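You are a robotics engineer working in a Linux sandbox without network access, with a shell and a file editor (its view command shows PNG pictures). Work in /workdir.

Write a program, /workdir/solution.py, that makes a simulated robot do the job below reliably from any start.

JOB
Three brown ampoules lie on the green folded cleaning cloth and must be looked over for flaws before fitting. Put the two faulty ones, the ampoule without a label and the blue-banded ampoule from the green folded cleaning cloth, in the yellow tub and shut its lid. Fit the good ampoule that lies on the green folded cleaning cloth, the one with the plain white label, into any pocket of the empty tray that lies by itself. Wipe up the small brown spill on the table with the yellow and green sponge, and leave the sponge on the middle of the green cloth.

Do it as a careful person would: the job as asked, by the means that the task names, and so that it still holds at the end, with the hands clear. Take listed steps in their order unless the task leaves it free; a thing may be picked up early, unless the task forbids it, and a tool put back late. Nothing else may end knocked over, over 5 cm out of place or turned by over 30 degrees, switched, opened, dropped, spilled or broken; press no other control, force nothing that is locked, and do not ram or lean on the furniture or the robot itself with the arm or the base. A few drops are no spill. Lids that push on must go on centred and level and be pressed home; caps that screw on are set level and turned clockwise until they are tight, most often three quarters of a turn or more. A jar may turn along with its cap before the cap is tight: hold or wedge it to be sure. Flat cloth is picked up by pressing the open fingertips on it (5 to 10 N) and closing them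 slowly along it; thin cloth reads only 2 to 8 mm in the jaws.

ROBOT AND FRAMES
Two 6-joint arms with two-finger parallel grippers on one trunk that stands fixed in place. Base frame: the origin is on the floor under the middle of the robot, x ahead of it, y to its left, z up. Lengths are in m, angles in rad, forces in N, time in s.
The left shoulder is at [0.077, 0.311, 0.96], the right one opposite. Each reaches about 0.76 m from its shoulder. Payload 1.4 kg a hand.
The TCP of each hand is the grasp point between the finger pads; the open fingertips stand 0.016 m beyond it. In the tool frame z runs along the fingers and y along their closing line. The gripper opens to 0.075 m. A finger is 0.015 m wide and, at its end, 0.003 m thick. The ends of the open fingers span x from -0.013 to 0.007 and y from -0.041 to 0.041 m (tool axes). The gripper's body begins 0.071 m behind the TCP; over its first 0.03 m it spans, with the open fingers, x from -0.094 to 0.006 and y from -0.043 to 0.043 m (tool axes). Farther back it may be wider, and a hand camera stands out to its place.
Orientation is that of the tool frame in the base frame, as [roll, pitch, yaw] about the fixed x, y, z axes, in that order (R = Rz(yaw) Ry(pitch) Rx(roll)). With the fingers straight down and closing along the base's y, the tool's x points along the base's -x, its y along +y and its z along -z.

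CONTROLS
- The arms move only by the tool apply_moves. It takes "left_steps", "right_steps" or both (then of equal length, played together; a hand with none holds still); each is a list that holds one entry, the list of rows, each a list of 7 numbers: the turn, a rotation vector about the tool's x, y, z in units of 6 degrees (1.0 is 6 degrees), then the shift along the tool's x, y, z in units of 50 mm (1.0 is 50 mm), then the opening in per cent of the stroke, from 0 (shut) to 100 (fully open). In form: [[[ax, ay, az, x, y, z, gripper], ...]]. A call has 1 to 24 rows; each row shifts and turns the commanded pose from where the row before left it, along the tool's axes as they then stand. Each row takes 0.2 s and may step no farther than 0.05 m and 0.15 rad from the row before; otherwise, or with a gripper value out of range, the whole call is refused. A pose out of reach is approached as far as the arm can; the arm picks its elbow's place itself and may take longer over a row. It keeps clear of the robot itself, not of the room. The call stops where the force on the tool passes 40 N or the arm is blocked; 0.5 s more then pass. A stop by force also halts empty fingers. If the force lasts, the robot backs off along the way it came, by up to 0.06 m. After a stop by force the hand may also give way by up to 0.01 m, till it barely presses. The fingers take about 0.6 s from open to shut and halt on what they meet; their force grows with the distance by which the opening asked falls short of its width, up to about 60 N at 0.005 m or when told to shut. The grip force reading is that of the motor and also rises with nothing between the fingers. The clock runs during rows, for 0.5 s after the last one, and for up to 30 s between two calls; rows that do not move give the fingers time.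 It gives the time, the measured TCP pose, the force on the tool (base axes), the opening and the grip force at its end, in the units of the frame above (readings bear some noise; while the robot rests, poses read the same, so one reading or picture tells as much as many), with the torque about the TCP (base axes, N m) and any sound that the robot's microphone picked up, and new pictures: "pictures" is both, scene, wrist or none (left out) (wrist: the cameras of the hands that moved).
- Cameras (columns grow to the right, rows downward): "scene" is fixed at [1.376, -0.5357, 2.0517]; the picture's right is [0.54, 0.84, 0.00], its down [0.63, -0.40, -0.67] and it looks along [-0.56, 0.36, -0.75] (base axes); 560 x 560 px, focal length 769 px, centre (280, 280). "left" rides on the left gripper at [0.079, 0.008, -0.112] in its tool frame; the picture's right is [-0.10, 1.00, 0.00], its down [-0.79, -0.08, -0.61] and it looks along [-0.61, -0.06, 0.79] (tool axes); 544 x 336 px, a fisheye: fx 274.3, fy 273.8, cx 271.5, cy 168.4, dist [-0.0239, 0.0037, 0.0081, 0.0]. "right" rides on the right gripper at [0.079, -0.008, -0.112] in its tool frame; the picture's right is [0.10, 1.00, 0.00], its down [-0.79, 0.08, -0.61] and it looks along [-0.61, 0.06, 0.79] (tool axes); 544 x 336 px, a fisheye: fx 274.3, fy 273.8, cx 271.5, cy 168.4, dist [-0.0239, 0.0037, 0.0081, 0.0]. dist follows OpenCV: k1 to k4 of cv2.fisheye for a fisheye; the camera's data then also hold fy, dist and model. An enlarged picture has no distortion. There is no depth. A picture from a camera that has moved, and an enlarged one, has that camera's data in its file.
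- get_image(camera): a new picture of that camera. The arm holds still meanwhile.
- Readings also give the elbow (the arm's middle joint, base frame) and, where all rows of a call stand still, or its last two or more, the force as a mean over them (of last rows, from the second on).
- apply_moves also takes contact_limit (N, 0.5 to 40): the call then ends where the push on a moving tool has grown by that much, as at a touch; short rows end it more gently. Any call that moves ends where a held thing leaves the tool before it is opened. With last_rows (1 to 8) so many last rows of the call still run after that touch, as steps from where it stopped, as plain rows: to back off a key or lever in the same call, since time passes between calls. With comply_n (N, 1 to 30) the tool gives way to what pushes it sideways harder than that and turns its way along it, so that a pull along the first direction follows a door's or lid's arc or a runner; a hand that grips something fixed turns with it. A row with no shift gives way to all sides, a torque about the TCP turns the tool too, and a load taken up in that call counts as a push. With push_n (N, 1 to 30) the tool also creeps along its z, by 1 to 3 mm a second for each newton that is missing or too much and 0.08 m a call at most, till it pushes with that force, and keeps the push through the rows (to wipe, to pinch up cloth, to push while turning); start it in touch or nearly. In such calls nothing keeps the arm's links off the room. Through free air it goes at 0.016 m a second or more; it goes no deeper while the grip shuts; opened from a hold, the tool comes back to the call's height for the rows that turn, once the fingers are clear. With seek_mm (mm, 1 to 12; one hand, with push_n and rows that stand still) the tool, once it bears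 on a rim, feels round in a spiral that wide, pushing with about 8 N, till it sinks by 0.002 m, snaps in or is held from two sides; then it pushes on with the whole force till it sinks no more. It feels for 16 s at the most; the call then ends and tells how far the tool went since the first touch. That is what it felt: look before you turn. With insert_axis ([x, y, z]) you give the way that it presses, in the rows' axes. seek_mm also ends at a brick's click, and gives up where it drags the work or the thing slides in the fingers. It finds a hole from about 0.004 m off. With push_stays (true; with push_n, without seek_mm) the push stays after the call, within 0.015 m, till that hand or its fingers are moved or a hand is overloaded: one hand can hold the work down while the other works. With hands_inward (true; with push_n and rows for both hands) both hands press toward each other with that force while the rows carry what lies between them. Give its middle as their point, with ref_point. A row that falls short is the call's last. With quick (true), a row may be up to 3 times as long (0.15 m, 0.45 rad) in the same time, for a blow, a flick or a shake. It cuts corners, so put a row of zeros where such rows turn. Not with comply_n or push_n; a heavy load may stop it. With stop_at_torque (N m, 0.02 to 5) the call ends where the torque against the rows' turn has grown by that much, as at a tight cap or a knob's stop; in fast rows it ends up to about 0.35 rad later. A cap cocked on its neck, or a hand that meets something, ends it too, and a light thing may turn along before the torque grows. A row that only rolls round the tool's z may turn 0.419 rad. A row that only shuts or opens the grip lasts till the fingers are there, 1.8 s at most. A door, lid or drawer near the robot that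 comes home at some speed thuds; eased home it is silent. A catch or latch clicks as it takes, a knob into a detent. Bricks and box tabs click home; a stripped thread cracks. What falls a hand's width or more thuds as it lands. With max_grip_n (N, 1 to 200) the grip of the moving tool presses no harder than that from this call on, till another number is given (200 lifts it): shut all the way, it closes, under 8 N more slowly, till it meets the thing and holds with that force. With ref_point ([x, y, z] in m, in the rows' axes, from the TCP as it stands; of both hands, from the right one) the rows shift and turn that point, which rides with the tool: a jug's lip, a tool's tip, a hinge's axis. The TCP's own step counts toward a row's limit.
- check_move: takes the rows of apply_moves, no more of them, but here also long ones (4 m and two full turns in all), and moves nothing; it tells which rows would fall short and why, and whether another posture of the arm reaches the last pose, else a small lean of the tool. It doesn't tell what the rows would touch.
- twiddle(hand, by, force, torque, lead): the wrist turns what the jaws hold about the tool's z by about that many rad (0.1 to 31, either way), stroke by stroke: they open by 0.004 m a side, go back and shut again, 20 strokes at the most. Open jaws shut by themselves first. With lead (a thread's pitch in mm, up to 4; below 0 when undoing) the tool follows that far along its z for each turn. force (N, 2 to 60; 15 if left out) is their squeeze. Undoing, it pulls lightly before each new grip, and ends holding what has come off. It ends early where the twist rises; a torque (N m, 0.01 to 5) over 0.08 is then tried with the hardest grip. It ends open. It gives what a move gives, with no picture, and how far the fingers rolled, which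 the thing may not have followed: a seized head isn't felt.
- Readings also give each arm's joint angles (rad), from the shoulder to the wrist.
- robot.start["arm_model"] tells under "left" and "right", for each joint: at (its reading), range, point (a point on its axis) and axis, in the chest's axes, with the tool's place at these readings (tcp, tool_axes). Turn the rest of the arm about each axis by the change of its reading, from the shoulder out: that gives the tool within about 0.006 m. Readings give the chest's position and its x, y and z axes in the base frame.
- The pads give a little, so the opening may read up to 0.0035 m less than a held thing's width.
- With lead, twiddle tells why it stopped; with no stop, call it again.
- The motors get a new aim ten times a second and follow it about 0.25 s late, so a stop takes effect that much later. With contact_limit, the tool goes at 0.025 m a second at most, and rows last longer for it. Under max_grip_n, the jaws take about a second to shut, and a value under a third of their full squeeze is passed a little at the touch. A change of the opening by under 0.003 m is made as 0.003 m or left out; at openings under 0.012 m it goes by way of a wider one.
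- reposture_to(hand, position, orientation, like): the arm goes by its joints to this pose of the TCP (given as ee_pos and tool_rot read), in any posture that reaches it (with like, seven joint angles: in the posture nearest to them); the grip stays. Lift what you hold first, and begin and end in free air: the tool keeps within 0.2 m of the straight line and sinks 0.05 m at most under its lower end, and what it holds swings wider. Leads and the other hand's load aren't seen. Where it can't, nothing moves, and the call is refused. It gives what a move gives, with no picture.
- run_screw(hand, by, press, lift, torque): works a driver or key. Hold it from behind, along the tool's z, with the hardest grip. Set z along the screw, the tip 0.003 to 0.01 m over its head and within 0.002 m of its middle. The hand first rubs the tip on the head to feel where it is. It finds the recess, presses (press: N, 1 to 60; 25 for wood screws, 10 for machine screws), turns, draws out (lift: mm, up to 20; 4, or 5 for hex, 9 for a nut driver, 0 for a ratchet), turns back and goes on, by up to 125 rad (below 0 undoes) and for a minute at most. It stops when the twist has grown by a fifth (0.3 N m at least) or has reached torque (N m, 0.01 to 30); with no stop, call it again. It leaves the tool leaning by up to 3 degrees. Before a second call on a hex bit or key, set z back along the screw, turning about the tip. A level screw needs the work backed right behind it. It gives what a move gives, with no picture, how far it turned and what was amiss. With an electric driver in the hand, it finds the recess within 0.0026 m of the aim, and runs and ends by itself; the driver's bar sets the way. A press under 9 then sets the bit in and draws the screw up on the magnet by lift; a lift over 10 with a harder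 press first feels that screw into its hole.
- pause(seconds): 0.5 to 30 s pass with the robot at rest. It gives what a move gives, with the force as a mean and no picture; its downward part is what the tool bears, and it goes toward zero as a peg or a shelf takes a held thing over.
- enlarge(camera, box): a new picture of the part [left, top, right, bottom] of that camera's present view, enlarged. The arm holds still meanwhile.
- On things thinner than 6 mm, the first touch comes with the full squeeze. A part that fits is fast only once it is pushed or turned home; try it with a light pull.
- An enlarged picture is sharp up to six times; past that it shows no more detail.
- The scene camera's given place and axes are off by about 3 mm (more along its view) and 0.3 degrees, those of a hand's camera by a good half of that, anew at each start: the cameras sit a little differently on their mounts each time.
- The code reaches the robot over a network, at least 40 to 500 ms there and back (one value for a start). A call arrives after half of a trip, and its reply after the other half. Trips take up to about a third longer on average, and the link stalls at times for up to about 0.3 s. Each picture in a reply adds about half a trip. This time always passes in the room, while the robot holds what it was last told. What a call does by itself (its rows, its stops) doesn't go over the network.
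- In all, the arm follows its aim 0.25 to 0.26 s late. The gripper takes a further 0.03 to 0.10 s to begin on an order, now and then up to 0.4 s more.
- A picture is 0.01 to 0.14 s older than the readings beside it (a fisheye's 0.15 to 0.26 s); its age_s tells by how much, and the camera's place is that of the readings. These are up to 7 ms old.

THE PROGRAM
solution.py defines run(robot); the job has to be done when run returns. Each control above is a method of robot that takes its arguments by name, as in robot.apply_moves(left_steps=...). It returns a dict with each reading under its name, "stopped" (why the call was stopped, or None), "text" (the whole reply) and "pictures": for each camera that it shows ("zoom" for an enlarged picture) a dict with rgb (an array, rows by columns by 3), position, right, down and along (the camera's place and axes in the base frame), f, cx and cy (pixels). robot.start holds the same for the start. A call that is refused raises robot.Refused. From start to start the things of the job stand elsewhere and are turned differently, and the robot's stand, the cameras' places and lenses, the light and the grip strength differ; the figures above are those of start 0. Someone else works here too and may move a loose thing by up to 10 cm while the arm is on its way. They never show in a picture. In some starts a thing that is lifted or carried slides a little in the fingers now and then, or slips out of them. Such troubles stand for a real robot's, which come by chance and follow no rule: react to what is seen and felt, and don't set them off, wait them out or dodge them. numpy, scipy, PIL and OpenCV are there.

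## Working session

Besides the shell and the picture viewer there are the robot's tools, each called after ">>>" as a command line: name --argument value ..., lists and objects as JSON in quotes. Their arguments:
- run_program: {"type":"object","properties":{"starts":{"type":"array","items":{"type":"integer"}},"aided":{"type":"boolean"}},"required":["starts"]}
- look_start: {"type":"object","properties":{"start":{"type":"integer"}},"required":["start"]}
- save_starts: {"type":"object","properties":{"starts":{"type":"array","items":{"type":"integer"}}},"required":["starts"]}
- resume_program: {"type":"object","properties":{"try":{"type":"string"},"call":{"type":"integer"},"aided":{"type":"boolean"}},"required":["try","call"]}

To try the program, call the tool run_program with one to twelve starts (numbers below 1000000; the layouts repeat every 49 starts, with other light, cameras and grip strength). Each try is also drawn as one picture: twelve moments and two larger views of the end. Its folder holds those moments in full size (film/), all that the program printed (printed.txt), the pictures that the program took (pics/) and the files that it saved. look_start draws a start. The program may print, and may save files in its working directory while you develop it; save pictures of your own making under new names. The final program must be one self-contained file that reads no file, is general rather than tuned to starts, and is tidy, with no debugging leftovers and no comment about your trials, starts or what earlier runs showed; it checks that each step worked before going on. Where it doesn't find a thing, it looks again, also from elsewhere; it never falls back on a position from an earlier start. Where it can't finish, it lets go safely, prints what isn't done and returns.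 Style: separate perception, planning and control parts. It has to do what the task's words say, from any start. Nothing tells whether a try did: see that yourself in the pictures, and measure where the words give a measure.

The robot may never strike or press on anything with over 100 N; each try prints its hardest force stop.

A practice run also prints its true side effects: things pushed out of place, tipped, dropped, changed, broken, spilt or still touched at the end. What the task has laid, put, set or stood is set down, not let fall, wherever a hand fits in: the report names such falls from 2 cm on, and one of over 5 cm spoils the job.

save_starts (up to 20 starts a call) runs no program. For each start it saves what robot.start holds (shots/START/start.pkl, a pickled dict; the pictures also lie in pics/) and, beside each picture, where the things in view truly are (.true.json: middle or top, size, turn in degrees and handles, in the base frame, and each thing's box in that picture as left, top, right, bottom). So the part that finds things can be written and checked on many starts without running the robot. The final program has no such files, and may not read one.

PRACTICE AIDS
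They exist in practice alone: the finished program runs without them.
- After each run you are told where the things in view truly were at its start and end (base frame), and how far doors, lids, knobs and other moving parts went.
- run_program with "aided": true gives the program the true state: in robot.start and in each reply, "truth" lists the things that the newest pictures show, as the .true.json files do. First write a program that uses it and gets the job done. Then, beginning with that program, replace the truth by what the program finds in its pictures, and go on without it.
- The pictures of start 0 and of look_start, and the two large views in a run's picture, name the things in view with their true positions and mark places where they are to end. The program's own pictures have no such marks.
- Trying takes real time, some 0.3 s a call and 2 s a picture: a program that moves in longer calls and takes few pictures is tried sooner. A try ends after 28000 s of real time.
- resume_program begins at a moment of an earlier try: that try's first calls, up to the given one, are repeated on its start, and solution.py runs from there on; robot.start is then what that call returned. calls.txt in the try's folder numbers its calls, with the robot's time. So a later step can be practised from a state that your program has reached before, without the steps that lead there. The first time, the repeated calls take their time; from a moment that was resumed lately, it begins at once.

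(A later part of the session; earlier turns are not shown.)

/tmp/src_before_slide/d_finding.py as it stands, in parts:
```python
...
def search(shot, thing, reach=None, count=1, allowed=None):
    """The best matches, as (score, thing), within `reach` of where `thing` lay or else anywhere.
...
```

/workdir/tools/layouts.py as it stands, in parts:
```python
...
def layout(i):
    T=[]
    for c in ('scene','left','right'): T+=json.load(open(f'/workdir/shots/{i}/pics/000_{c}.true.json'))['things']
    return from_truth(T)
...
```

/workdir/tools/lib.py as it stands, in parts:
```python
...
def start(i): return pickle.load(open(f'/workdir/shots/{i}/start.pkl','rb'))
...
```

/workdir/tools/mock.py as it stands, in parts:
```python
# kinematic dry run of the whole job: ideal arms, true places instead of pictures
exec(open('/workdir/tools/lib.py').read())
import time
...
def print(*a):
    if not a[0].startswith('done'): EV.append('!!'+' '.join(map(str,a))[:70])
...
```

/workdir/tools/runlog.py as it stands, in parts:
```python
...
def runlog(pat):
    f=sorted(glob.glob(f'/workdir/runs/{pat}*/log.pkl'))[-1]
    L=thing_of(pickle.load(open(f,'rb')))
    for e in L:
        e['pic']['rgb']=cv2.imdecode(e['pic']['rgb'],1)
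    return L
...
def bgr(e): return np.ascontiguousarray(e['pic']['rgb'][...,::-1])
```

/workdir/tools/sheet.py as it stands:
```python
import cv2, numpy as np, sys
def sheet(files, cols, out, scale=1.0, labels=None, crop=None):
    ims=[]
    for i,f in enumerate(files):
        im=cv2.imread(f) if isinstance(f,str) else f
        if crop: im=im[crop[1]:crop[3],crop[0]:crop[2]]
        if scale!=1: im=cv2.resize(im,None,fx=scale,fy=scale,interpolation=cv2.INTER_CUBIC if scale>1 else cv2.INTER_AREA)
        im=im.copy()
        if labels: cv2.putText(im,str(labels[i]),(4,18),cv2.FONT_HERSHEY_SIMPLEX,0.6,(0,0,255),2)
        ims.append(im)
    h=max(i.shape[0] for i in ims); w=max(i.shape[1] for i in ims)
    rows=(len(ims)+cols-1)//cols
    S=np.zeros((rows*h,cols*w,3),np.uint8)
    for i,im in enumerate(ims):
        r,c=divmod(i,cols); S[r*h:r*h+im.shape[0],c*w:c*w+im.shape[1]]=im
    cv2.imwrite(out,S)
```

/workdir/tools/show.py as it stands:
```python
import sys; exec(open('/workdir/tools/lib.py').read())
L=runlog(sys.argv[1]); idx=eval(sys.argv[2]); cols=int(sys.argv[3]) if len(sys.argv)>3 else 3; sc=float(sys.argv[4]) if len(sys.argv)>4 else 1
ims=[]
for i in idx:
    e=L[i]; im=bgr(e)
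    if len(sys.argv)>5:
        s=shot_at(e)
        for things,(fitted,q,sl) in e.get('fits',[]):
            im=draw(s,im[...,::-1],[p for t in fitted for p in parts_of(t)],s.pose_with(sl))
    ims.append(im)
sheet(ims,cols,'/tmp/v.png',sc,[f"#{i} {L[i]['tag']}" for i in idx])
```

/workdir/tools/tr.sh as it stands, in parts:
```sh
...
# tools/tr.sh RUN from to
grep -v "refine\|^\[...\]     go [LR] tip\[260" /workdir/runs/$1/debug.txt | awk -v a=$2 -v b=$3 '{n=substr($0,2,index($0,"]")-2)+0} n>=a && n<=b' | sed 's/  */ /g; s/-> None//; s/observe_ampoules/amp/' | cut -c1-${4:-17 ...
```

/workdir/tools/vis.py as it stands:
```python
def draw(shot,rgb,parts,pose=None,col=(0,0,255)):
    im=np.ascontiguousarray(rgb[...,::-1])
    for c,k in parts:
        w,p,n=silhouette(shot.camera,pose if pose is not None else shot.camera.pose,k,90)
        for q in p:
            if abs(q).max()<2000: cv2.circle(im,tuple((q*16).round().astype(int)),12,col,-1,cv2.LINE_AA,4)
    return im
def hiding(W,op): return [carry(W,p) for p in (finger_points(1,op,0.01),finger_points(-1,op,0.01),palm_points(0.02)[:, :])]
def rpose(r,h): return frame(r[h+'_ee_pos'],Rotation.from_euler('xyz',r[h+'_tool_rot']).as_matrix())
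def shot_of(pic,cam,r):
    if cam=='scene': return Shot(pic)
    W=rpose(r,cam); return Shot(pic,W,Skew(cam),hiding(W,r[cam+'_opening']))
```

```bash
cd /workdir && cat src/d_finding.py
```

```text
# =============================================================================
# Perception: finding things in a picture and fitting their outlines
# =============================================================================

WORK_AREA = np.array([[0.20, -0.56], [0.80, 0.42]])
NEAR_AREA = np.array([[0.20, -0.45], [0.62, 0.42]])      # where low work within easy reach lies
SYMMETRY = {"cloth": np.pi / 2, "sponge": np.pi, "tray": np.pi, "spill": 0.0, "tub": 2 * np.pi, "ampoule": 2 * np.pi}
SURE_MATCH = {"cloth": 0.6, "sponge": 0.65, "tray": 0.6, "spill": 0.5, "tub": 0.45}
SURE_AMPOULE = {"cloth": 0.55, "table": 0.65, "plastic": 0.5}      # by the ground that it lies on
RIM_SWELL = 0.025       # the glass's glow makes an ampoule look this much nearer than it is
SPONGE_COLOURS = {"table": "green", "cloth": "scourer"}
AMPOULE_COLOURS = {"cloth": ("on cloth", "green", "not green"),      # ground: inside, around, within the outline
                   "table": ("not wood", "wood", "not wood"), "plastic": ("glass", "not glass", "glass")}


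def patches_of(thing):
    """What a thing looks like from afar: (colour, weight, points on one level)."""
    if thing.kind == "cloth":
        return [("green", 1, sheet_of(CLOTH_HALF, CLOTH_HEIGHT, 0.005, 0.008)),
                ("not green", 0.4, rim_of(CLOTH_HALF, CLOTH_HEIGHT / 2, 0.003, 0.012))]
    if thing.kind == "sponge":
        top = SPONGE_COLOURS[thing.ground]
        return [(top, 1, sheet_of(SPONGE_HALF, SPONGE_HEIGHT, 0.003, 0.003)),
                ("not " + top, 1, rim_of(SPONGE_HALF, SPONGE_HEIGHT - 0.003, 0.003, 0.008))]
    if thing.kind == "tray":
        return [("plastic", 1, sheet_of(TRAY_HALF, TRAY_HEIGHT, 0.003, 0.003)),
                ("wood", 1, rim_of(TRAY_HALF, TRAY_HEIGHT, 0.003, 0.009))]
    if thing.kind == "spill":
        ring = heading(np.arange(48) * np.pi / 24)
        return [("tea", 1, np.vstack([ring * r for r in (0.004, 0.009, 0.014)])), ("wood", 0.6, ring * 0.034)]
    if thing.kind == "tub":
        across = span(0.005 - LID_HALF_WIDTH, LID_HALF_WIDTH - 0.005, 0.003)
        lid = [carry(lid_frame(thing.lid), lattice([out], across, [0.002])) for out in (0.02, 0.05, 0.08)]
        return ([("tub", 1, rim_of(TUB_HALF, z, 0.003, -0.005)) for z in (0.006, 0.045, 0.089)]
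                + [("lid", 0.5, row) for row in lid])
    inside, around, _ = AMPOULE_COLOURS[thing.ground]
    body = lattice(span(-0.023, 0.002, 0.001), span(-0.0035, 0.0035, 0.001), [0])
    if inside == "glass":
        body = body[(np.abs(body[:, 0] + 0.011) > 0.0095) & (np.abs(body[:, 1]) < 0.003)]      # leaves out the label
    beside = np.vstack([lattice(span(-0.024, 0.002, 0.001), [-0.0085, 0.0085], [0]),
                        lattice(span(0.008, 0.026, 0.001), [-0.0055, 0.0055], [0]),
                        lattice([-0.033, 0.030], span(-0.005, 0.005, 0.001), [0])])
    head = lattice(span(0.008, 0.022, 0.001), [-0.001, 0, 0.001], [0])
    return [(inside, 1, body), (inside, 0.6, head), (around, 1.6, beside)]


def parts_of(thing):
    """A thing's convex parts that have a sharp outline: (colour, corners in the base frame)."""
    parts = []
    if thing.kind == "sponge":
        half = SPONGE_HALF * np.add(thing.swell, 1)
        parts = [(SPONGE_COLOURS[thing.ground], block(half, SPONGE_HEIGHT - 0.006, SPONGE_HEIGHT, 0.005))]
    elif thing.kind == "tray":
        parts = [("pale", block(TRAY_HALF, TRAY_HEIGHT - TRAY_SKIRT, TRAY_HEIGHT))]
    elif thing.kind == "tub":
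        parts = [("mustard", block(TUB_HALF, 0.0, TUB_HEIGHT)), ("white", lid_corners(thing.lid))]
    elif thing.kind == "ampoule":
        body = AMPOULE_FOOT if thing.ground == "plastic" else AMPOULE_BODY
        glow = [0, 0.0008 * (thing.ground == "table")]         # the glass's rim looks like the wood
        parts = [(AMPOULE_COLOURS[thing.ground][2], revolved(profile - glow)) for profile in (body, AMPOULE_HEAD)]
    return [(colour, carry(thing.pose, corners)) for colour, corners in parts]


def search(shot, thing, reach=None, count=1, allowed=None):
    """The best matches, as (score, thing), within `reach` of where `thing` lay or else anywhere.

    `allowed(places)` tells where it can lie at all.
    """
    cell = 0.0012 if thing.kind == "ampoule" else 0.003
    low, high = NEAR_AREA if thing.kind in ("cloth", "tray", "spill") else WORK_AREA
    if reach is not None:
        low, high = np.clip([thing.position[:2] - reach, thing.position[:2] + reach], low, high)
    patches = patches_of(thing)
    pad = int(max(np.linalg.norm(points[:, :2], axis=1).max() for _, _, points in patches) / cell) + 2
    axes = [np.arange(a - pad * cell, b + (pad + 1) * cell, cell) for a, b in zip(low, high)]
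    grid = np.stack(np.meshgrid(*axes, indexing="ij"), axis=-1)
    views = [shot.top_view(2 * shot.colours[colour] - 1, grid, thing.position[2] + points[0, 2])
             for colour, _, points in patches]
    total, period = sum(weight for _, weight, _ in patches), SYMMETRY[thing.kind]
    best, best_yaw = np.full(grid.shape[:2], -1.0), np.zeros(grid.shape[:2])
    for yaw in thing.yaw + (wrap(np.arange(0, period - 0.01, np.pi / 24), period) if period else np.zeros(1)):
        score = 0
        for view, (_, weight, points) in zip(views, patches):
            kernel = np.zeros((2 * pad + 1,) * 2, np.float32)
            np.add.at(kernel, tuple(pad + np.round(points @ turn(yaw * UP)[:2].T / cell).astype(int).T), 1)
            score = score + cv2.filter2D(view, -1, kernel * (weight / total / max(len(points), 1)), borderType=0)
        if thing.kind == "tub" and reach:       # with its lid down it looks much the same from all sides
            score = score - min(0.3 * abs(yaw - thing.yaw), 0.12 + 0.02 * abs(yaw - thing.yaw))
        best_yaw[score > best] = yaw
        best = np.maximum(best, score)
    best[np.any((grid < low - cell) | (grid > high + cell), axis=-1)] = -1
    if allowed:
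        best[~allowed(grid)] = -1
    found = []
    for _ in range(count):
        index = np.unravel_index(best.argmax(), best.shape)
        position, yaw = np.append(grid[index], thing.position[2]), best_yaw[index]
        found.append((best[index], replace(thing, position=position, yaw=yaw)))
        best[np.all(np.abs((grid - grid[index]) @ turn(yaw * UP)[:2, :2]) < (0.045, 0.009), axis=-1)] = -1
    return found


def silhouette(camera, pose, corners, count):
    """Samples along a convex part's silhouette: weights on its corners, pixels and outward normals."""
    hull = cv2.convexHull(camera.project(corners, pose).astype(np.float32), returnPoints=False).ravel()
    after = np.roll(hull, -1)
    ends = np.cumsum(np.linalg.norm(corners[after] - corners[hull], axis=1))
    along = np.interp((np.arange(count) + 0.5) / count * ends[-1], np.append(0, ends), np.arange(len(hull) + 1))
    edge, share = along.astype(int), along % 1
    weights = np.zeros((count, len(corners)))
    weights[np.arange(count), hull[edge]] += 1 - share
    weights[np.arange(count), after[edge]] += share
    points = weights @ corners
    pixels = camera.project(points, pose)
    tangent = unit(camera.project(points + 1e-4 * unit(corners[after[edge]] - corners[hull[edge]]), pose) - pixels)
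    return weights, pixels, tangent[:, ::-1] * [1, -1]


def find_edges(shot, colour, pixels, normals, reach):
    """Along each normal, within `reach` pixels: where the colour ends, how clearly, and whether it is in view."""
    offsets = np.arange(-int(reach) - 5, int(reach) + 6, dtype=float)
    track = pixels[:, None] + offsets[:, None] * normals[:, None]
    seen = sample(shot.clear, track) > 0.99
    step = ndimage.correlate1d(sample(shot.colours[colour], track), np.array([1, 1, 1, 0, 0, 0, -1, -1, -1]) / 3)
    step *= ndimage.minimum_filter1d(seen, 7) & (np.abs(offsets) <= reach)
    peak = np.argmax(step * np.exp(-0.5 * (offsets / (reach + 1)) ** 2), axis=1)
    change = np.linalg.norm(np.gradient(sample(shot.tones, track), axis=1) * [1.5, 1.0, 0.3], axis=-1)
    pull = change ** 4 * (np.abs(offsets - offsets[peak, None]) <= 2) + 1e-12 * (offsets == offsets[peak, None])
    return pull @ offsets / pull.sum(axis=1), step[np.arange(len(peak)), peak], seen[:, len(offsets) // 2]


def overlapped(outlines, normals):
    """For all samples on convex outlines: whether they lie within another outline, which may hide them."""
    beyond = np.einsum("nk,pmk->npm", outlines.reshape(-1, 2), normals) - np.sum(outlines * normals, axis=-1)
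    within = beyond.max(axis=-1) < 1.5
    within[np.arange(len(within)), np.repeat(np.arange(len(outlines)), outlines.shape[1])] = False
    return within.any(axis=1)


def fit_outline(shot, scene, spread, reaches, expected=0.0, count=110):
    """Fit parameters so that the silhouettes lie on the picture's edges.

    `scene(parameters)` gives the camera's pose and the convex parts; the parameters start at zero and
    should lie within `spread` of `expected`. `reaches` (m) are the ever narrower bands searched for edges.
    Returns the parameters and, for each part, the share of its visible outline that the picture confirms.
    """
    camera, spread, values = shot.camera, np.asarray(spread), np.zeros(len(spread))
    for reach in (*reaches, reaches[-1]):
        pose, parts = scene(values)
        scale = camera.focal[0] / np.linalg.norm(parts[0][1].mean(axis=0) - pose[:3, 3])
        band = max(reach * scale, 2.0)
        weights, outlines, edges = [], [], []
        for colour, corners in parts:
            mix, pixels, normals = silhouette(camera, pose, corners, count)
            offset, strength, seen = find_edges(shot, colour, pixels, normals, band)
            weights.append(mix)
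            outlines.append(pixels)
            edges.append((normals, np.sum(pixels * normals, axis=1) + offset, strength, seen))
        normals, target, strength, seen = (np.concatenate(column) for column in zip(*edges))

        def misfit(trial):
            trial_pose, trial_parts = scene(trial)
            points = np.vstack([mix @ corners for mix, (_, corners) in zip(weights, trial_parts)])
            return np.sum(camera.project(points, trial_pose) * normals, axis=1) - target

        for _ in range(4):
            error = misfit(values)
            slope = np.column_stack([misfit(values + 1e-3 * row) - error for row in np.diag(spread)]) / 1e-3
            trust = 0.25 * ramp(strength, 0.25, 0.6) / (1 + (error / (0.35 * band)) ** 2) ** 2
            trust *= min(1.0, (reaches[-1] * scale + 2) / band) ** 2
            values = values - spread * np.linalg.solve(slope.T @ (trust[:, None] * slope) + np.eye(len(spread)),
                                                       slope.T @ (trust * error) + (values - expected) / spread)
    confirmed = (strength > 0.3) & (np.abs(misfit(values)) < 0.6 * band)
    seen &= confirmed | ~overlapped(np.array(outlines), normals.reshape(-1, count, 2))
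    confirmed, seen = (flags.reshape(-1, count).sum(axis=1) for flags in (confirmed, seen))
    return values, confirmed / np.maximum(seen, 0.4 * count)


def refine(shot, things):
    """Fit things that lie level, and with them the slant of the hand that took the picture.

    Returns the fitted things, for each how well the picture confirms its parts, and the slant.
    """
    def moved(values):
        return [replace(thing, position=thing.position + [x, y, 0], yaw=thing.yaw + yaw, lid=thing.lid + shape[0],
                        swell=np.multiply(shape, 1.0 if thing.ground == "cloth" else 0.15))
                for thing, (x, y, yaw, *shape) in zip(things, values[3:].reshape(-1, 5))]

    def scene(values):
        return shot.pose_with(shot.slant + values[:3]), [part for thing in moved(values) for part in parts_of(thing)]

    expected = np.append(-shot.slant, np.zeros(5 * len(things)))
    reaches = (0.012, 0.008, 0.004, 0.002, 0.0012)
    if things[0].kind == "ampoule":
        reaches = (0.003, 0.002, 0.001, 0.0006) if things[0].ground == "cloth" else (0.003, 0.002, 0.0012)
    if any(thing.kind in ("tub", "tray") for thing in things):
        spread = [shot.tilt_doubt + 1e-5] * 2 + [0.004]
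    elif things[0].kind == "sponge" or things[0].ground == "cloth":      # their outlines tell little of the tilt
        spread = [0.006, 0.006, 0.003]
    else:                                   # too faint an outline to tell the slant by
        spread, expected = [1e-5] * 3, 0.0
    spread += [0.02, 0.02, 0.2, 0.1, 0.1] * len(things)
    values, confirmed = fit_outline(shot, scene, spread, reaches, expected)
    ends = np.cumsum([len(parts_of(thing)) for thing in things])
    return moved(values), np.split(confirmed, ends[:-1]), shot.slant + values[:3]


def confirmation(shot, thing):
    """How well the picture confirms each part of a thing, once it is fitted."""
    return refine(shot, [thing])[1][0]


def track_tub(shot, tub):
    """The tub as a picture from close above shows it, and the hand's slant; None if it is not about there."""
    shifts = [np.zeros(3), *(0.012 * heading(np.arange(6) * np.pi / 3))]
    fits = [refine(shot, [replace(tub, position=tub.position + shift)]) for shift in shifts]
    (fitted,), (shares,), slant = max(fits, key=lambda fit: fit[1][0].sum())
    there = shares.mean() > 0.33 and np.linalg.norm(fitted.position - tub.position) < 0.025
    return replace(fitted, lid=tub.lid) if there else None, slant


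def lid_angle(shot, tub):
    """The opening at which the lid of a located tub covers the most white and the least else."""
    evidence = (2 * shot.colours["white"] - 1) * shot.clear
    face = (0.1 * shot.camera.focal[0] / np.linalg.norm(tub.position + 0.1 * UP - shot.camera.pose[:3, 3])) ** 2

    def score(angle):
        outline = shot.camera.project(carry(tub.pose, lid_corners(angle))).round().astype(np.int32)
        covered = cv2.fillConvexPoly(np.zeros_like(evidence), cv2.convexHull(outline), 1)
        return np.sum(evidence * covered) / face - 0.04 * abs(angle - tub.lid)

    return max(np.radians(np.arange(0, 126, 4)), key=score)


def read_label(shot, ampoule):
    """'bare', 'blue' or 'plain', from the colours along the side of the body that faces the camera."""
    facing = unit((shot.camera.pose[:3, 3] - ampoule.position) @ ampoule.pose[:3, :3] * [0, 1, 1])
    around = turn(span(-0.9, 0.9, 0.1)[:, None] * [1, 0, 0]) @ facing * AMPOULE_RADIUS
    along = span(-0.024, -0.004, 0.0004)
    pixels = shot.camera.project(carry(ampoule.pose, along[:, None, None] * [1, 0, 0] + around))
    band = ndimage.uniform_filter1d(sample(shot.colours["blue"], pixels).mean(axis=1), 4).max()
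    paper = sample(shot.colours["paper"], pixels)[along > -0.015].mean()
    return "blue" if band > 0.4 else "plain" if paper > 0.45 else "bare"


def fit_ampoule(shot, lens, guess, play, parts):
    """Fit a labelled ampoule by two parts, foot and head. `lens` (the camera's pose) and `guess` share their axes.

    `play` tells how far the guess may be off along x, y and z and about y. Returns the pose and its quality.
    """
    def moved(pose, values):
        return frame(pose[:3, 3] + values[..., :3], turn(values[..., 3:] * [0, 1, 0]) @ pose[:3, :3])

    steps = (0.001, 0.001, 0.0015, 0.075)
    trials = moved(guess, lattice(*(span(-most, most, step) for most, step in zip(play, steps))))
    score = 0
    for (colour, corners), weight in zip(parts, (1.0, 0.8)):
        mix, _, normals = silhouette(shot.camera, lens, carry(guess, corners), 32)
        pixels = shot.camera.project(carry(trials, mix @ corners), lens)
        for side in (1, -1):
            shown = sample(shot.colours[colour], pixels - side * 0.006 * shot.camera.focal[0] * normals)
            score = score + side * weight * shown.mean(axis=1)
    best = trials[np.argmax(score)]

    def scene(values):
        return lens, [(colour, carry(moved(best, values), corners)) for colour, corners in parts]

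    spread = np.clip(play, 1e-5, [0.003, 0.002, 0.003, 0.1])
    values, confirmed = fit_outline(shot, scene, spread, (0.0015, 0.001, 0.0005))
    return moved(best, values), confirmed.mean()


def fit_held(shot, held):
    """The pose, in the tool's axes, of the ampoule between the fingers, and the fit's quality."""
    parts = [("amber", revolved(AMPOULE_FOOT)), ("dark", revolved(AMPOULE_HEAD))]
    pose, quality = fit_ampoule(shot, shot.mount, held, (0.012, 0.002, 0.006, 0.45), parts)
    ray, former = pose[:3, 3] - shot.mount[:3, 3], held[:3, 3] - shot.mount[:3, 3]
    depth = (np.linalg.norm(ray) * (1 + RIM_SWELL) + former @ unit(ray)) / 2       # one picture tells depth poorly
    return frame(shot.mount[:3, 3] + depth * unit(ray), pose[:3, :3]), quality


def lies_seated(shot, tray, pocket):
    """Whether the picture shows an ampoule that lies flat in this pocket of the tray."""
    foot = revolved(AMPOULE_FOOT)
    foot = foot[foot[:, 2] > -0.0015]       # the tray hides the underside
    parts = [("amber", foot), ("amber", revolved(AMPOULE_HEAD))]
    lens, seat = np.linalg.inv(tray.pose) @ shot.camera.pose, frame([0, pocket, SEATED_HEIGHT])
    pose, quality = fit_ampoule(shot, lens, seat, (0.015, 0.004, 0.0, 0.25), parts)
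    along, across, slope = pose[0, 3], pose[1, 3] - pocket, np.degrees(pose[2, 0])
    return quality > 0.35 and -0.002 < along < 0.0033 and abs(across) < 0.002 and -5.5 < slope < 2.7
```

```bash
cd /workdir && cat tools/runlog.py tools/layouts.py | head -70; cat > /tmp/traystat.py <<'EOF'
exec(open('/workdir/tools/lib.py').read())
import re,os
rows=[]
for d in sorted(glob.glob('/workdir/runs/0[2-4]*')):
    f=d+'/debug.txt'
    if not os.path.exists(f): continue
    txt=open(f).read()
    if 'learn  left' not in txt: continue
    n=int(d.split('start')[1]); L=layout(n%49)
    head=txt[:txt.index('learn  left')]
    # last attempt only
    trays=[(m.start(),np.array(eval(m.group(1))[:2])) for m in re.finditer(r'sight #\d+ -> \{tray(\[[^\]]*\]) y[-\d]+\}',head)]
    t=np.array([p for _,p in trays[-4:]])
    tr=L['tray'].position[:2]*1000
    e=t-tr
    if len(e)<4: continue
    print(os.path.basename(d).ljust(18), 'lay',str(n%49).ljust(3),'scene',e[1].round().astype(int),'L',e[2].round().astype(int),'R',e[3].round().astype(int),'mean',((e[2]+e[3])/2).round().astype(int))
EOF
python3 /tmp/traystat.py | awk '!s[$3" "substr($1,4)]++'
```

```text
def thing_of(v):
    if isinstance(v,tuple) and len(v)==6 and isinstance(v[0],str) and v[0]=='Thing': return Thing(*v[1:])
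    if isinstance(v,dict): return {k:thing_of(x) for k,x in v.items()}
    if isinstance(v,(list,tuple)): return type(v)(thing_of(x) for x in v)
    return v
def runlog(pat):
    f=sorted(glob.glob(f'/workdir/runs/{pat}*/log.pkl'))[-1]
    L=thing_of(pickle.load(open(f,'rb')))
    for e in L:
        e['pic']['rgb']=cv2.imdecode(e['pic']['rgb'],1)
    return L
def shot_at(e):
    if e['wrist'] is None: return Shot(e['pic'])
    k=Skew('left' if (np.linalg.inv(e['wrist'])@Camera(e['pic']).pose)[1,3]>0 else 'right')
    if e.get("skew") and "twist" in e["skew"]:
        o=e["skew"]; sw=turn(bearing(o["hand"],e["wrist"][:3,3])*UP); k=Skew(o["hand"]); k.learn(e["wrist"],frame(e["wrist"][:3,3]+sw@o["shift"],turn(sw@o["twist"])@e["wrist"][:3,:3])); k.slant,k.learnt=o["slant"],o["learnt"]
    elif e.get("skew"): vars(k).update(e["skew"])
    else: k.slant=e.get('slant',np.zeros(3))
    return Shot(e['pic'],e['wrist'],k,e['hiding'])
def bgr(e): return np.ascontiguousarray(e['pic']['rgb'][...,::-1])
import json,numpy as np,glob
def layout(i):
    T=[]
    for c in ('scene','left','right'): T+=json.load(open(f'/workdir/shots/{i}/pics/000_{c}.true.json'))['things']
    return from_truth(T)
def from_truth(T):
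    g=lambda n,k=None:next((x for x in T if x['name']==n and (k is None or k in x)),None)
    L={}
    lid=g('reject tub lid')
    if lid:
        a=np.array(lid['axis']); back=np.array([a[1],-a[0]]); back/=np.linalg.norm(back)
        t=g('yellow reject tub','top'); c=g('yellow reject tub','centre')
        xy=np.array(t['top'][:2]) if t else np.array(c['centre'][:2]) if c else np.array(lid['pivot'][:2])-0.045*back
        L['tub']=(xy[0],xy[1],np.arctan2(back[1],back[0])); L['lid']=lid
    c=g('folded cleaning cloth')
    if c: L['cloth']=np.array(c['centre'][:2]); 
    t=g('empty ampoule tray','centre') or g('empty ampoule tray','top')
    if t: L['tray']=np.array((t.get('centre') or t['top'])[:2])
    s=g('sponge')
    if s:
        k=np.array(s['corners']); e=max((k[1]-k[0],k[2]-k[1]),key=lambda v:np.linalg.norm(v[:2])); L['sponge']=(s['centre'][0],s['centre'][1],np.arctan2(e[1],e[0])); L['sponge_raw']=s
    return L
```

```bash
cd /workdir && python3 - <<'EOF'
exec(open('/workdir/tools/lib.py').read())
L=runlog('041_start147029'); e=L[5]
im=cv2.imdecode(e['pic']['rgb'],1)[...,::-1]
cv2.imwrite('/tmp/v.png',cv2.resize(im[230:400,180:420],None,fx=4,fy=4,interpolation=cv2.INTER_CUBIC))
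EOF
```

```text
Traceback (most recent call last):
  File "<stdin>", line 3, in <module>
cv2.error: OpenCV(4.12.0) /io/opencv/modules/imgcodecs/src/loadsave.cpp:1268: error: (-215:Assertion failed) buf.checkVector(1, CV_8U) > 0 in function 'imdecode_'
```

View /tmp/v.png

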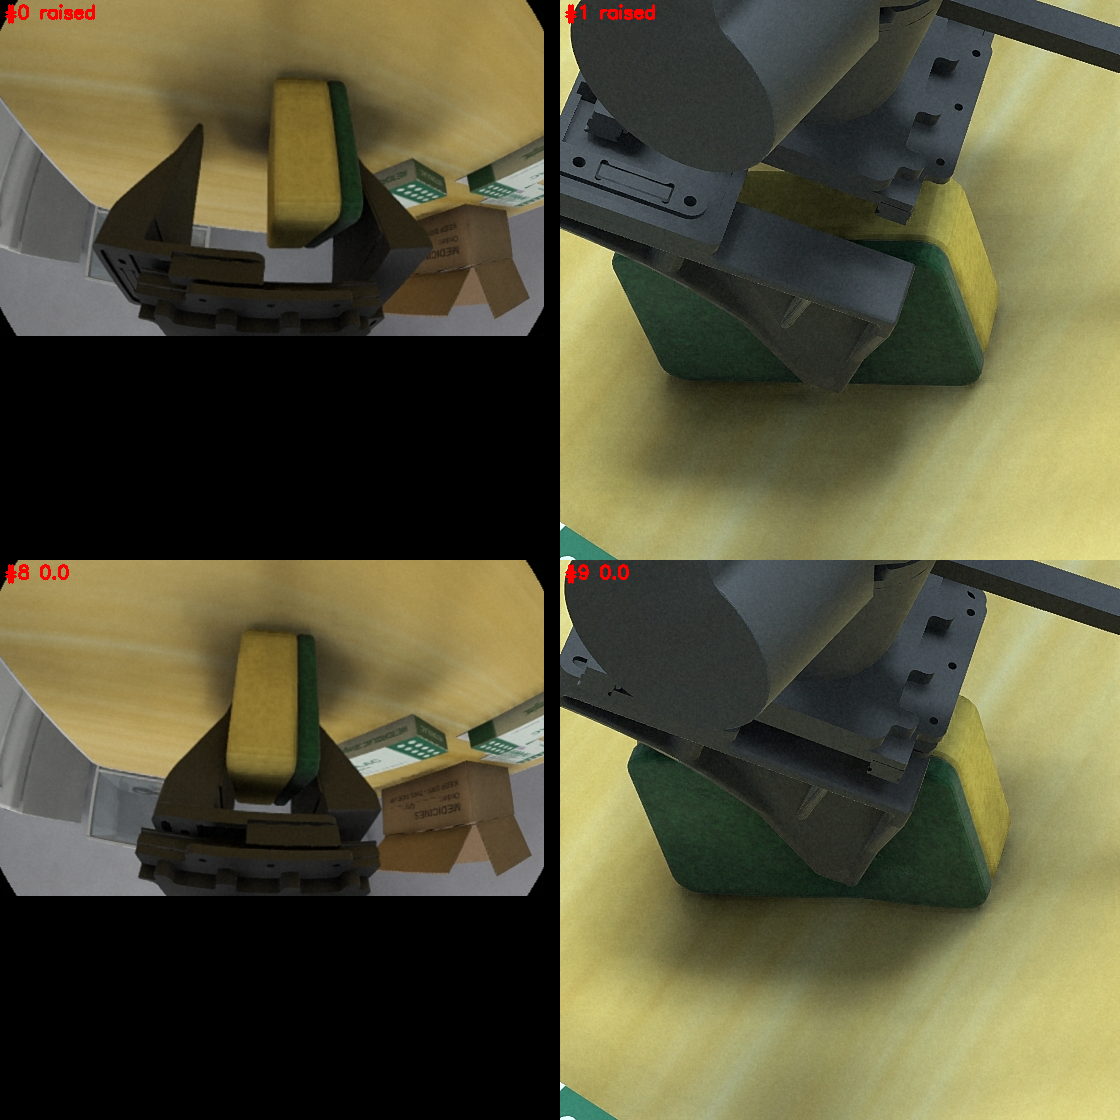

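```bash
cd /workdir && sed -i "s/tr=L\['tray'\].position\[:2\]\*1000/tr=L.get('tray',L['cloth']-[0.05,0.2])*1000/" /tmp/traystat.py && python3 /tmp/traystat.py 2>&1 | awk '!s[substr($1,4)]++'; python3 - <<'EOF'
exec(open('/workdir/tools/lib.py').read())
L=runlog('041_start147029'); e=L[5]
im=bgr(e)
cv2.imwrite('/tmp/v.png',cv2.resize(im[230:400,180:420],None,fx=4,fy=4,interpolation=cv2.INTER_CUBIC))
EOF
```

```text
(no output)
```

View /tmp/v.png

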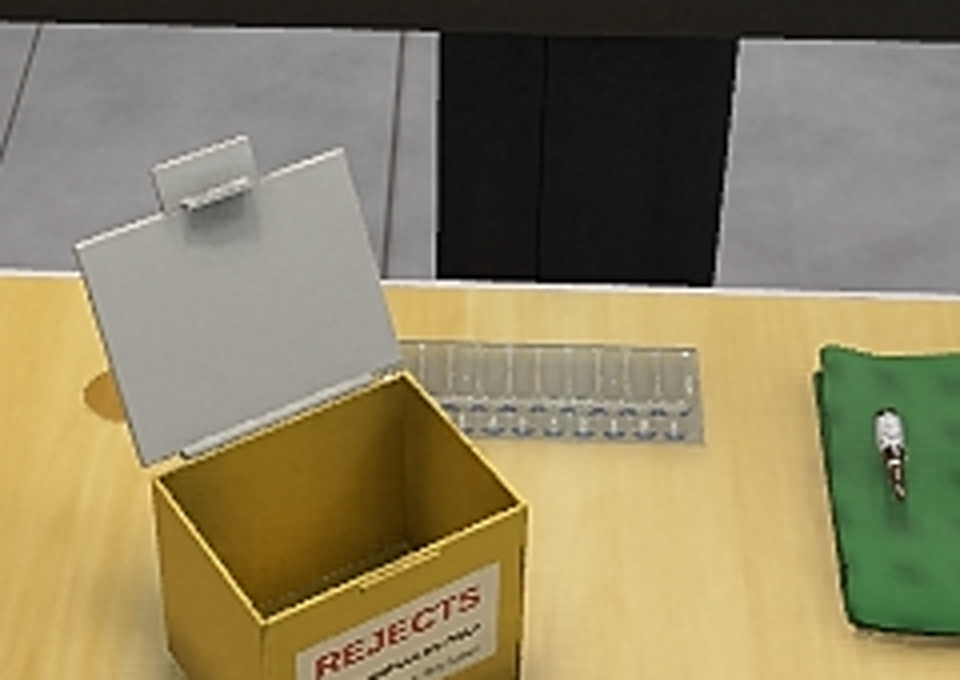

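```bash
cd /workdir && sed -n 1,12p runs/041_start147029/debug.txt | cut -c1-120; python3 /tmp/traystat.py 2>&1 | tail -3
```

```text
[  0] > take_stock 
[  1]     sight #0 -> {cloth[401, 177, 720] y0} 
[  1]       refine #0 ['tub'] [[0.74, 0.24]] [0.0, 0.0, 0.0]
[  1]     sight #0 -> {tub[493, -97, 720] y-149 lid122} 
[  1]       refine #0 ['tray'] [[0.6]] [0.0, 0.0, 0.0]
[  1]     sight #0 -> {tray[339, -2, 720] y-0} 
[  1]       refine #0 ['sponge'] [[1.0]] [0.0, 0.0, 0.0]
[  1]     sight #0 -> {sponge[458, -352, 720] y-76} 
[  1]     sight #0 -> {} 
[  2]     go R tip[260, -470, 990] t6 -> None [-2.3, -1.1, 0.2]
[  2] > survey (spill)
[  3]     sight #1 -> {} 
```

```bash
cd /workdir && cat > /tmp/traystat.py <<'EOF'
exec(open('/workdir/tools/lib.py').read())
import re,os
for d in sorted(glob.glob('/workdir/runs/0[2-4]*')):
    f=d+'/debug.txt'
    if not os.path.exists(f): continue
    txt=re.sub(r' +',' ',open(f).read())
    if 'learn left' not in txt: continue
    n=int(d.split('start')[1]); L=layout(n%49)
    head=txt[:txt.index('learn left')]
    t=np.array([eval(m.group(1))[:2] for m in re.finditer(r'sight #\d+ -> \{tray(\[[^\]]*\]) y[-\d]+\}',head)])
    zoom=[]
    lines=head.split('\n'); sc=None; H={}
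    hand=None
    for l in lines:
        m=re.search(r'inspect ([LR]) tray',l)
        if m: hand=m.group(1); k=0
        m=re.search(r'sight #\d+ -> .*tray(\[[^\]]*\])',l)
        if m and hand:
            k+=1; p=np.array(eval(m.group(1))[:2])
            if k<=2: H[hand]=p
            else: sc=p
    tr=L.get('tray',L['cloth']-[0.05,0.2])*1000
    if len(H)<2: continue
    r=lambda v: None if v is None else (v-tr).round().astype(int).tolist()
    print(os.path.basename(d).ljust(16), 'lay',str(n%49).ljust(2),'scene',r(sc),'L',r(H['L']),'R',r(H['R']),'mean',r((H['L']+H['R'])/2))
EOF
python3 /tmp/traystat.py 2>&1 | awk '!s[substr($1,4)]++'
```

```text
(no output)
```

```bash
cd /workdir && grep -n "learn" runs/041_start147029/debug.txt | cat -A | head -3; python3 /tmp/traystat.py | head -3; grep -n "^def print\|^print\|_print" tools/*.py | head
```

```text
42:[ 21]     learn  -> None left[ 79. -10.  43.  77.  18. 122.]$
43:[ 21]     learn  -> None right[ 43.  31. -47.  27.   1. 100.]$
tools/debug.py:5:np.set_printoptions(precision=4, suppress=True, linewidth=170)
tools/debug.py:71:_print = print
tools/debug.py:72:def print(*a, **k):
tools/debug.py:73:    _print(*a, **k)
tools/debug.py:76:        if any(isinstance(x, Exception) and not isinstance(x, Trouble) for x in a): _print(traceback.format_exc())
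tools/dev.py:4:np.set_printoptions(precision=4,suppress=True,linewidth=160)
tools/dev2.py:3:np.set_printoptions(precision=4,suppress=True,linewidth=160)
tools/lib.py:6:np.set_printoptions(precision=4,suppress=True,linewidth=170)
tools/mkresume.py:16:print({k:(v[1].round(3),round(np.degrees(v[2]))) for k,v in state['things'].items()})
tools/mock.py:71:_print=print
```

```bash
cd /workdir && sed -i "s/'learn left'/'None left['/g" /tmp/traystat.py && python3 /tmp/traystat.py 2>&1 | awk '!s[substr($1,4)]++'
```

```text
025_start181     lay 34 scene [1, 1] L [-3, -7] R [3, 2] mean [0, -2]
025_start188     lay 41 scene [3, 3] L [7, 0] R [0, 27] mean [4, 14]
026_start157     lay 10 scene [0, 1] L [3, 6] R [2, 19] mean [2, 12]
027_start205     lay 9  scene [-3, 0] L [5, 3] R [7, -14] mean [6, -6]
027_start218     lay 22 scene None L [-2, -11] R [2, 9] mean [0, -1]
027_start234     lay 38 scene [-6, -4] L [2, -11] R [3, -4] mean [2, -8]
028_start202     lay 6  scene [1, 9] L [5, 2] R [5, 1] mean [5, 2]
029_start147656  lay 19 scene [-6, 4] L [3, -1] R [5, -4] mean [4, -2]
029_start197275  lay 1  scene [-2, 3] L [1, 4] R [7, 1] mean [4, 2]
029_start246924  lay 13 scene [-1, -6] L [5, 8] R [-2, 7] mean [2, 8]
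029_start296571  lay 23 scene [7, -3] L [13, 8] R [2, 1] mean [8, 4]
029_start346211  lay 26 scene None L [-1, -9] R [1, 17] mean [0, 4]
029_start395853  lay 31 scene [-5, 6] L [2, 2] R [2, 10] mean [2, 6]
029_start445491  lay 32 scene [2, 5] L [4, -9] R [5, 5] mean [4, -2]
029_start495143  lay 47 scene [-5, -3] L [-2, -6] R [-4, 14] mean [-3, 4]
029_start544777  lay 44 scene None L [2, -11] R [-2, 2] mean [0, -4]
029_start594400  lay 30 scene [9, 8] L [-7, -12] R [3, 7] mean [-2, -2]
029_start644034  lay 27 scene [-2, -8] L [-1, -6] R [2, 8] mean [0, 1]
029_start98042   lay 42 scene [2, 1] L [2, -13] R [2, -2] mean [2, -8]
032_start700058  lay 44 scene [-3, 4] L [0, -11] R [4, 2] mean [2, -4]
032_start712345  lay 32 scene [-2, 0] L [1, -6] R [5, 7] mean [3, 0]
032_start723451  lay 15 scene [-3, -3] L [0, -14] R [4, 4] mean [2, -5]
032_start734512  lay 2  scene None L [0, -7] R [2, 7] mean [1, 0]
033_start1001    lay 21 scene [4, -8] L [5, 3] R [-2, 11] mean [2, 7]
033_start1002    lay 22 scene [-5, 8] L [-2, -11] R [0, 11] mean [-1, 0]
033_start1003    lay 23 scene [2, -1] L [8, 9] R [5, 1] mean [6, 5]
033_start1004    lay 24 scene [4, 5] L [-3, -6] R [0, -7] mean [-2, -6]
033_start1005    lay 25 scene [2, 3] L [-1, -15] R [7, 7] mean [3, -4]
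033_start1006    lay 26 scene [3, -8] L [2, -9] R [-2, 15] mean [0, 3]
037_start14703   lay 3  scene None L [-3, -14] R [2, 1] mean [0, -6]
037_start21417   lay 4  scene [-5, 9] L [5, 0] R [9, -8] mean [7, -4]
037_start28133   lay 7  scene [-2, -7] L [4, 5] R [11, -1] mean [8, 2]
037_start34847   lay 8  scene [-1, 5] L [0, -12] R [4, 5] mean [2, -4]
037_start41566   lay 14 scene [-1, -4] L [1, -9] R [-2, 5] mean [0, -2]
037_start48281   lay 16 scene [2, 0] L [2, 4] R [0, 9] mean [1, 6]
037_start54995   lay 17 scene [3, -1] L [3, -13] R [4, 3] mean [4, -5]
037_start61711   lay 20 scene [2, 4] L [-1, -7] R [3, 0] mean [1, -4]
037_start68432   lay 28 scene [-1, 3] L [4, -3] R [3, 3] mean [4, 0]
037_start75146   lay 29 scene [-1, 0] L [-4, -22] R [-1, 9] mean [-2, -6]
037_start81863   lay 33 scene [-1, -3] L [-1, -16] R [1, 7] mean [0, -4]
037_start88578   lay 35 scene [-2, -8] L [0, -12] R [6, 2] mean [3, -5]
041_start102006  lay 37 scene [0, 5] L [5, 3] R [5, -5] mean [5, -1]
041_start108722  lay 40 scene [0, 6] L [1, -2] R [1, 9] mean [1, 4]
041_start115438  lay 43 scene [6, 2] L [1, -3] R [0, 1] mean [0, -1]
041_start122153  lay 45 scene None L [11, 13] R [1, 8] mean [6, 10]
041_start128867  lay 46 scene [4, -1] L [0, -10] R [-2, 19] mean [-1, 4]
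041_start135582  lay 48 scene [8, -2] L [5, 4] R [2, 1] mean [4, 2]
041_start147000  lay 0  scene None L [4, 2] R [2, 3] mean [3, 2]
041_start147011  lay 11 scene [2, -5] L [0, -5] R [6, -2] mean [3, -4]
041_start147018  lay 18 scene [0, 3] L [3, 6] R [3, 11] mean [3, 8]
041_start147028  lay 28 scene [2, 9] L [6, -3] R [3, 4] mean [4, 0]
041_start147029  lay 29 scene [-1, 29] L [-3, -19] R [1, 15] mean [-1, -2]
041_start95292   lay 36 scene [-10, -1] L [0, 3] R [7, -14] mean [4, -6]
```

```bash
cd /workdir && python3 tools/show.py 041_start147029 "[46,49,50,53,58,60,66,70,72]" 3 0.8 1
```

```text
(no output)
```

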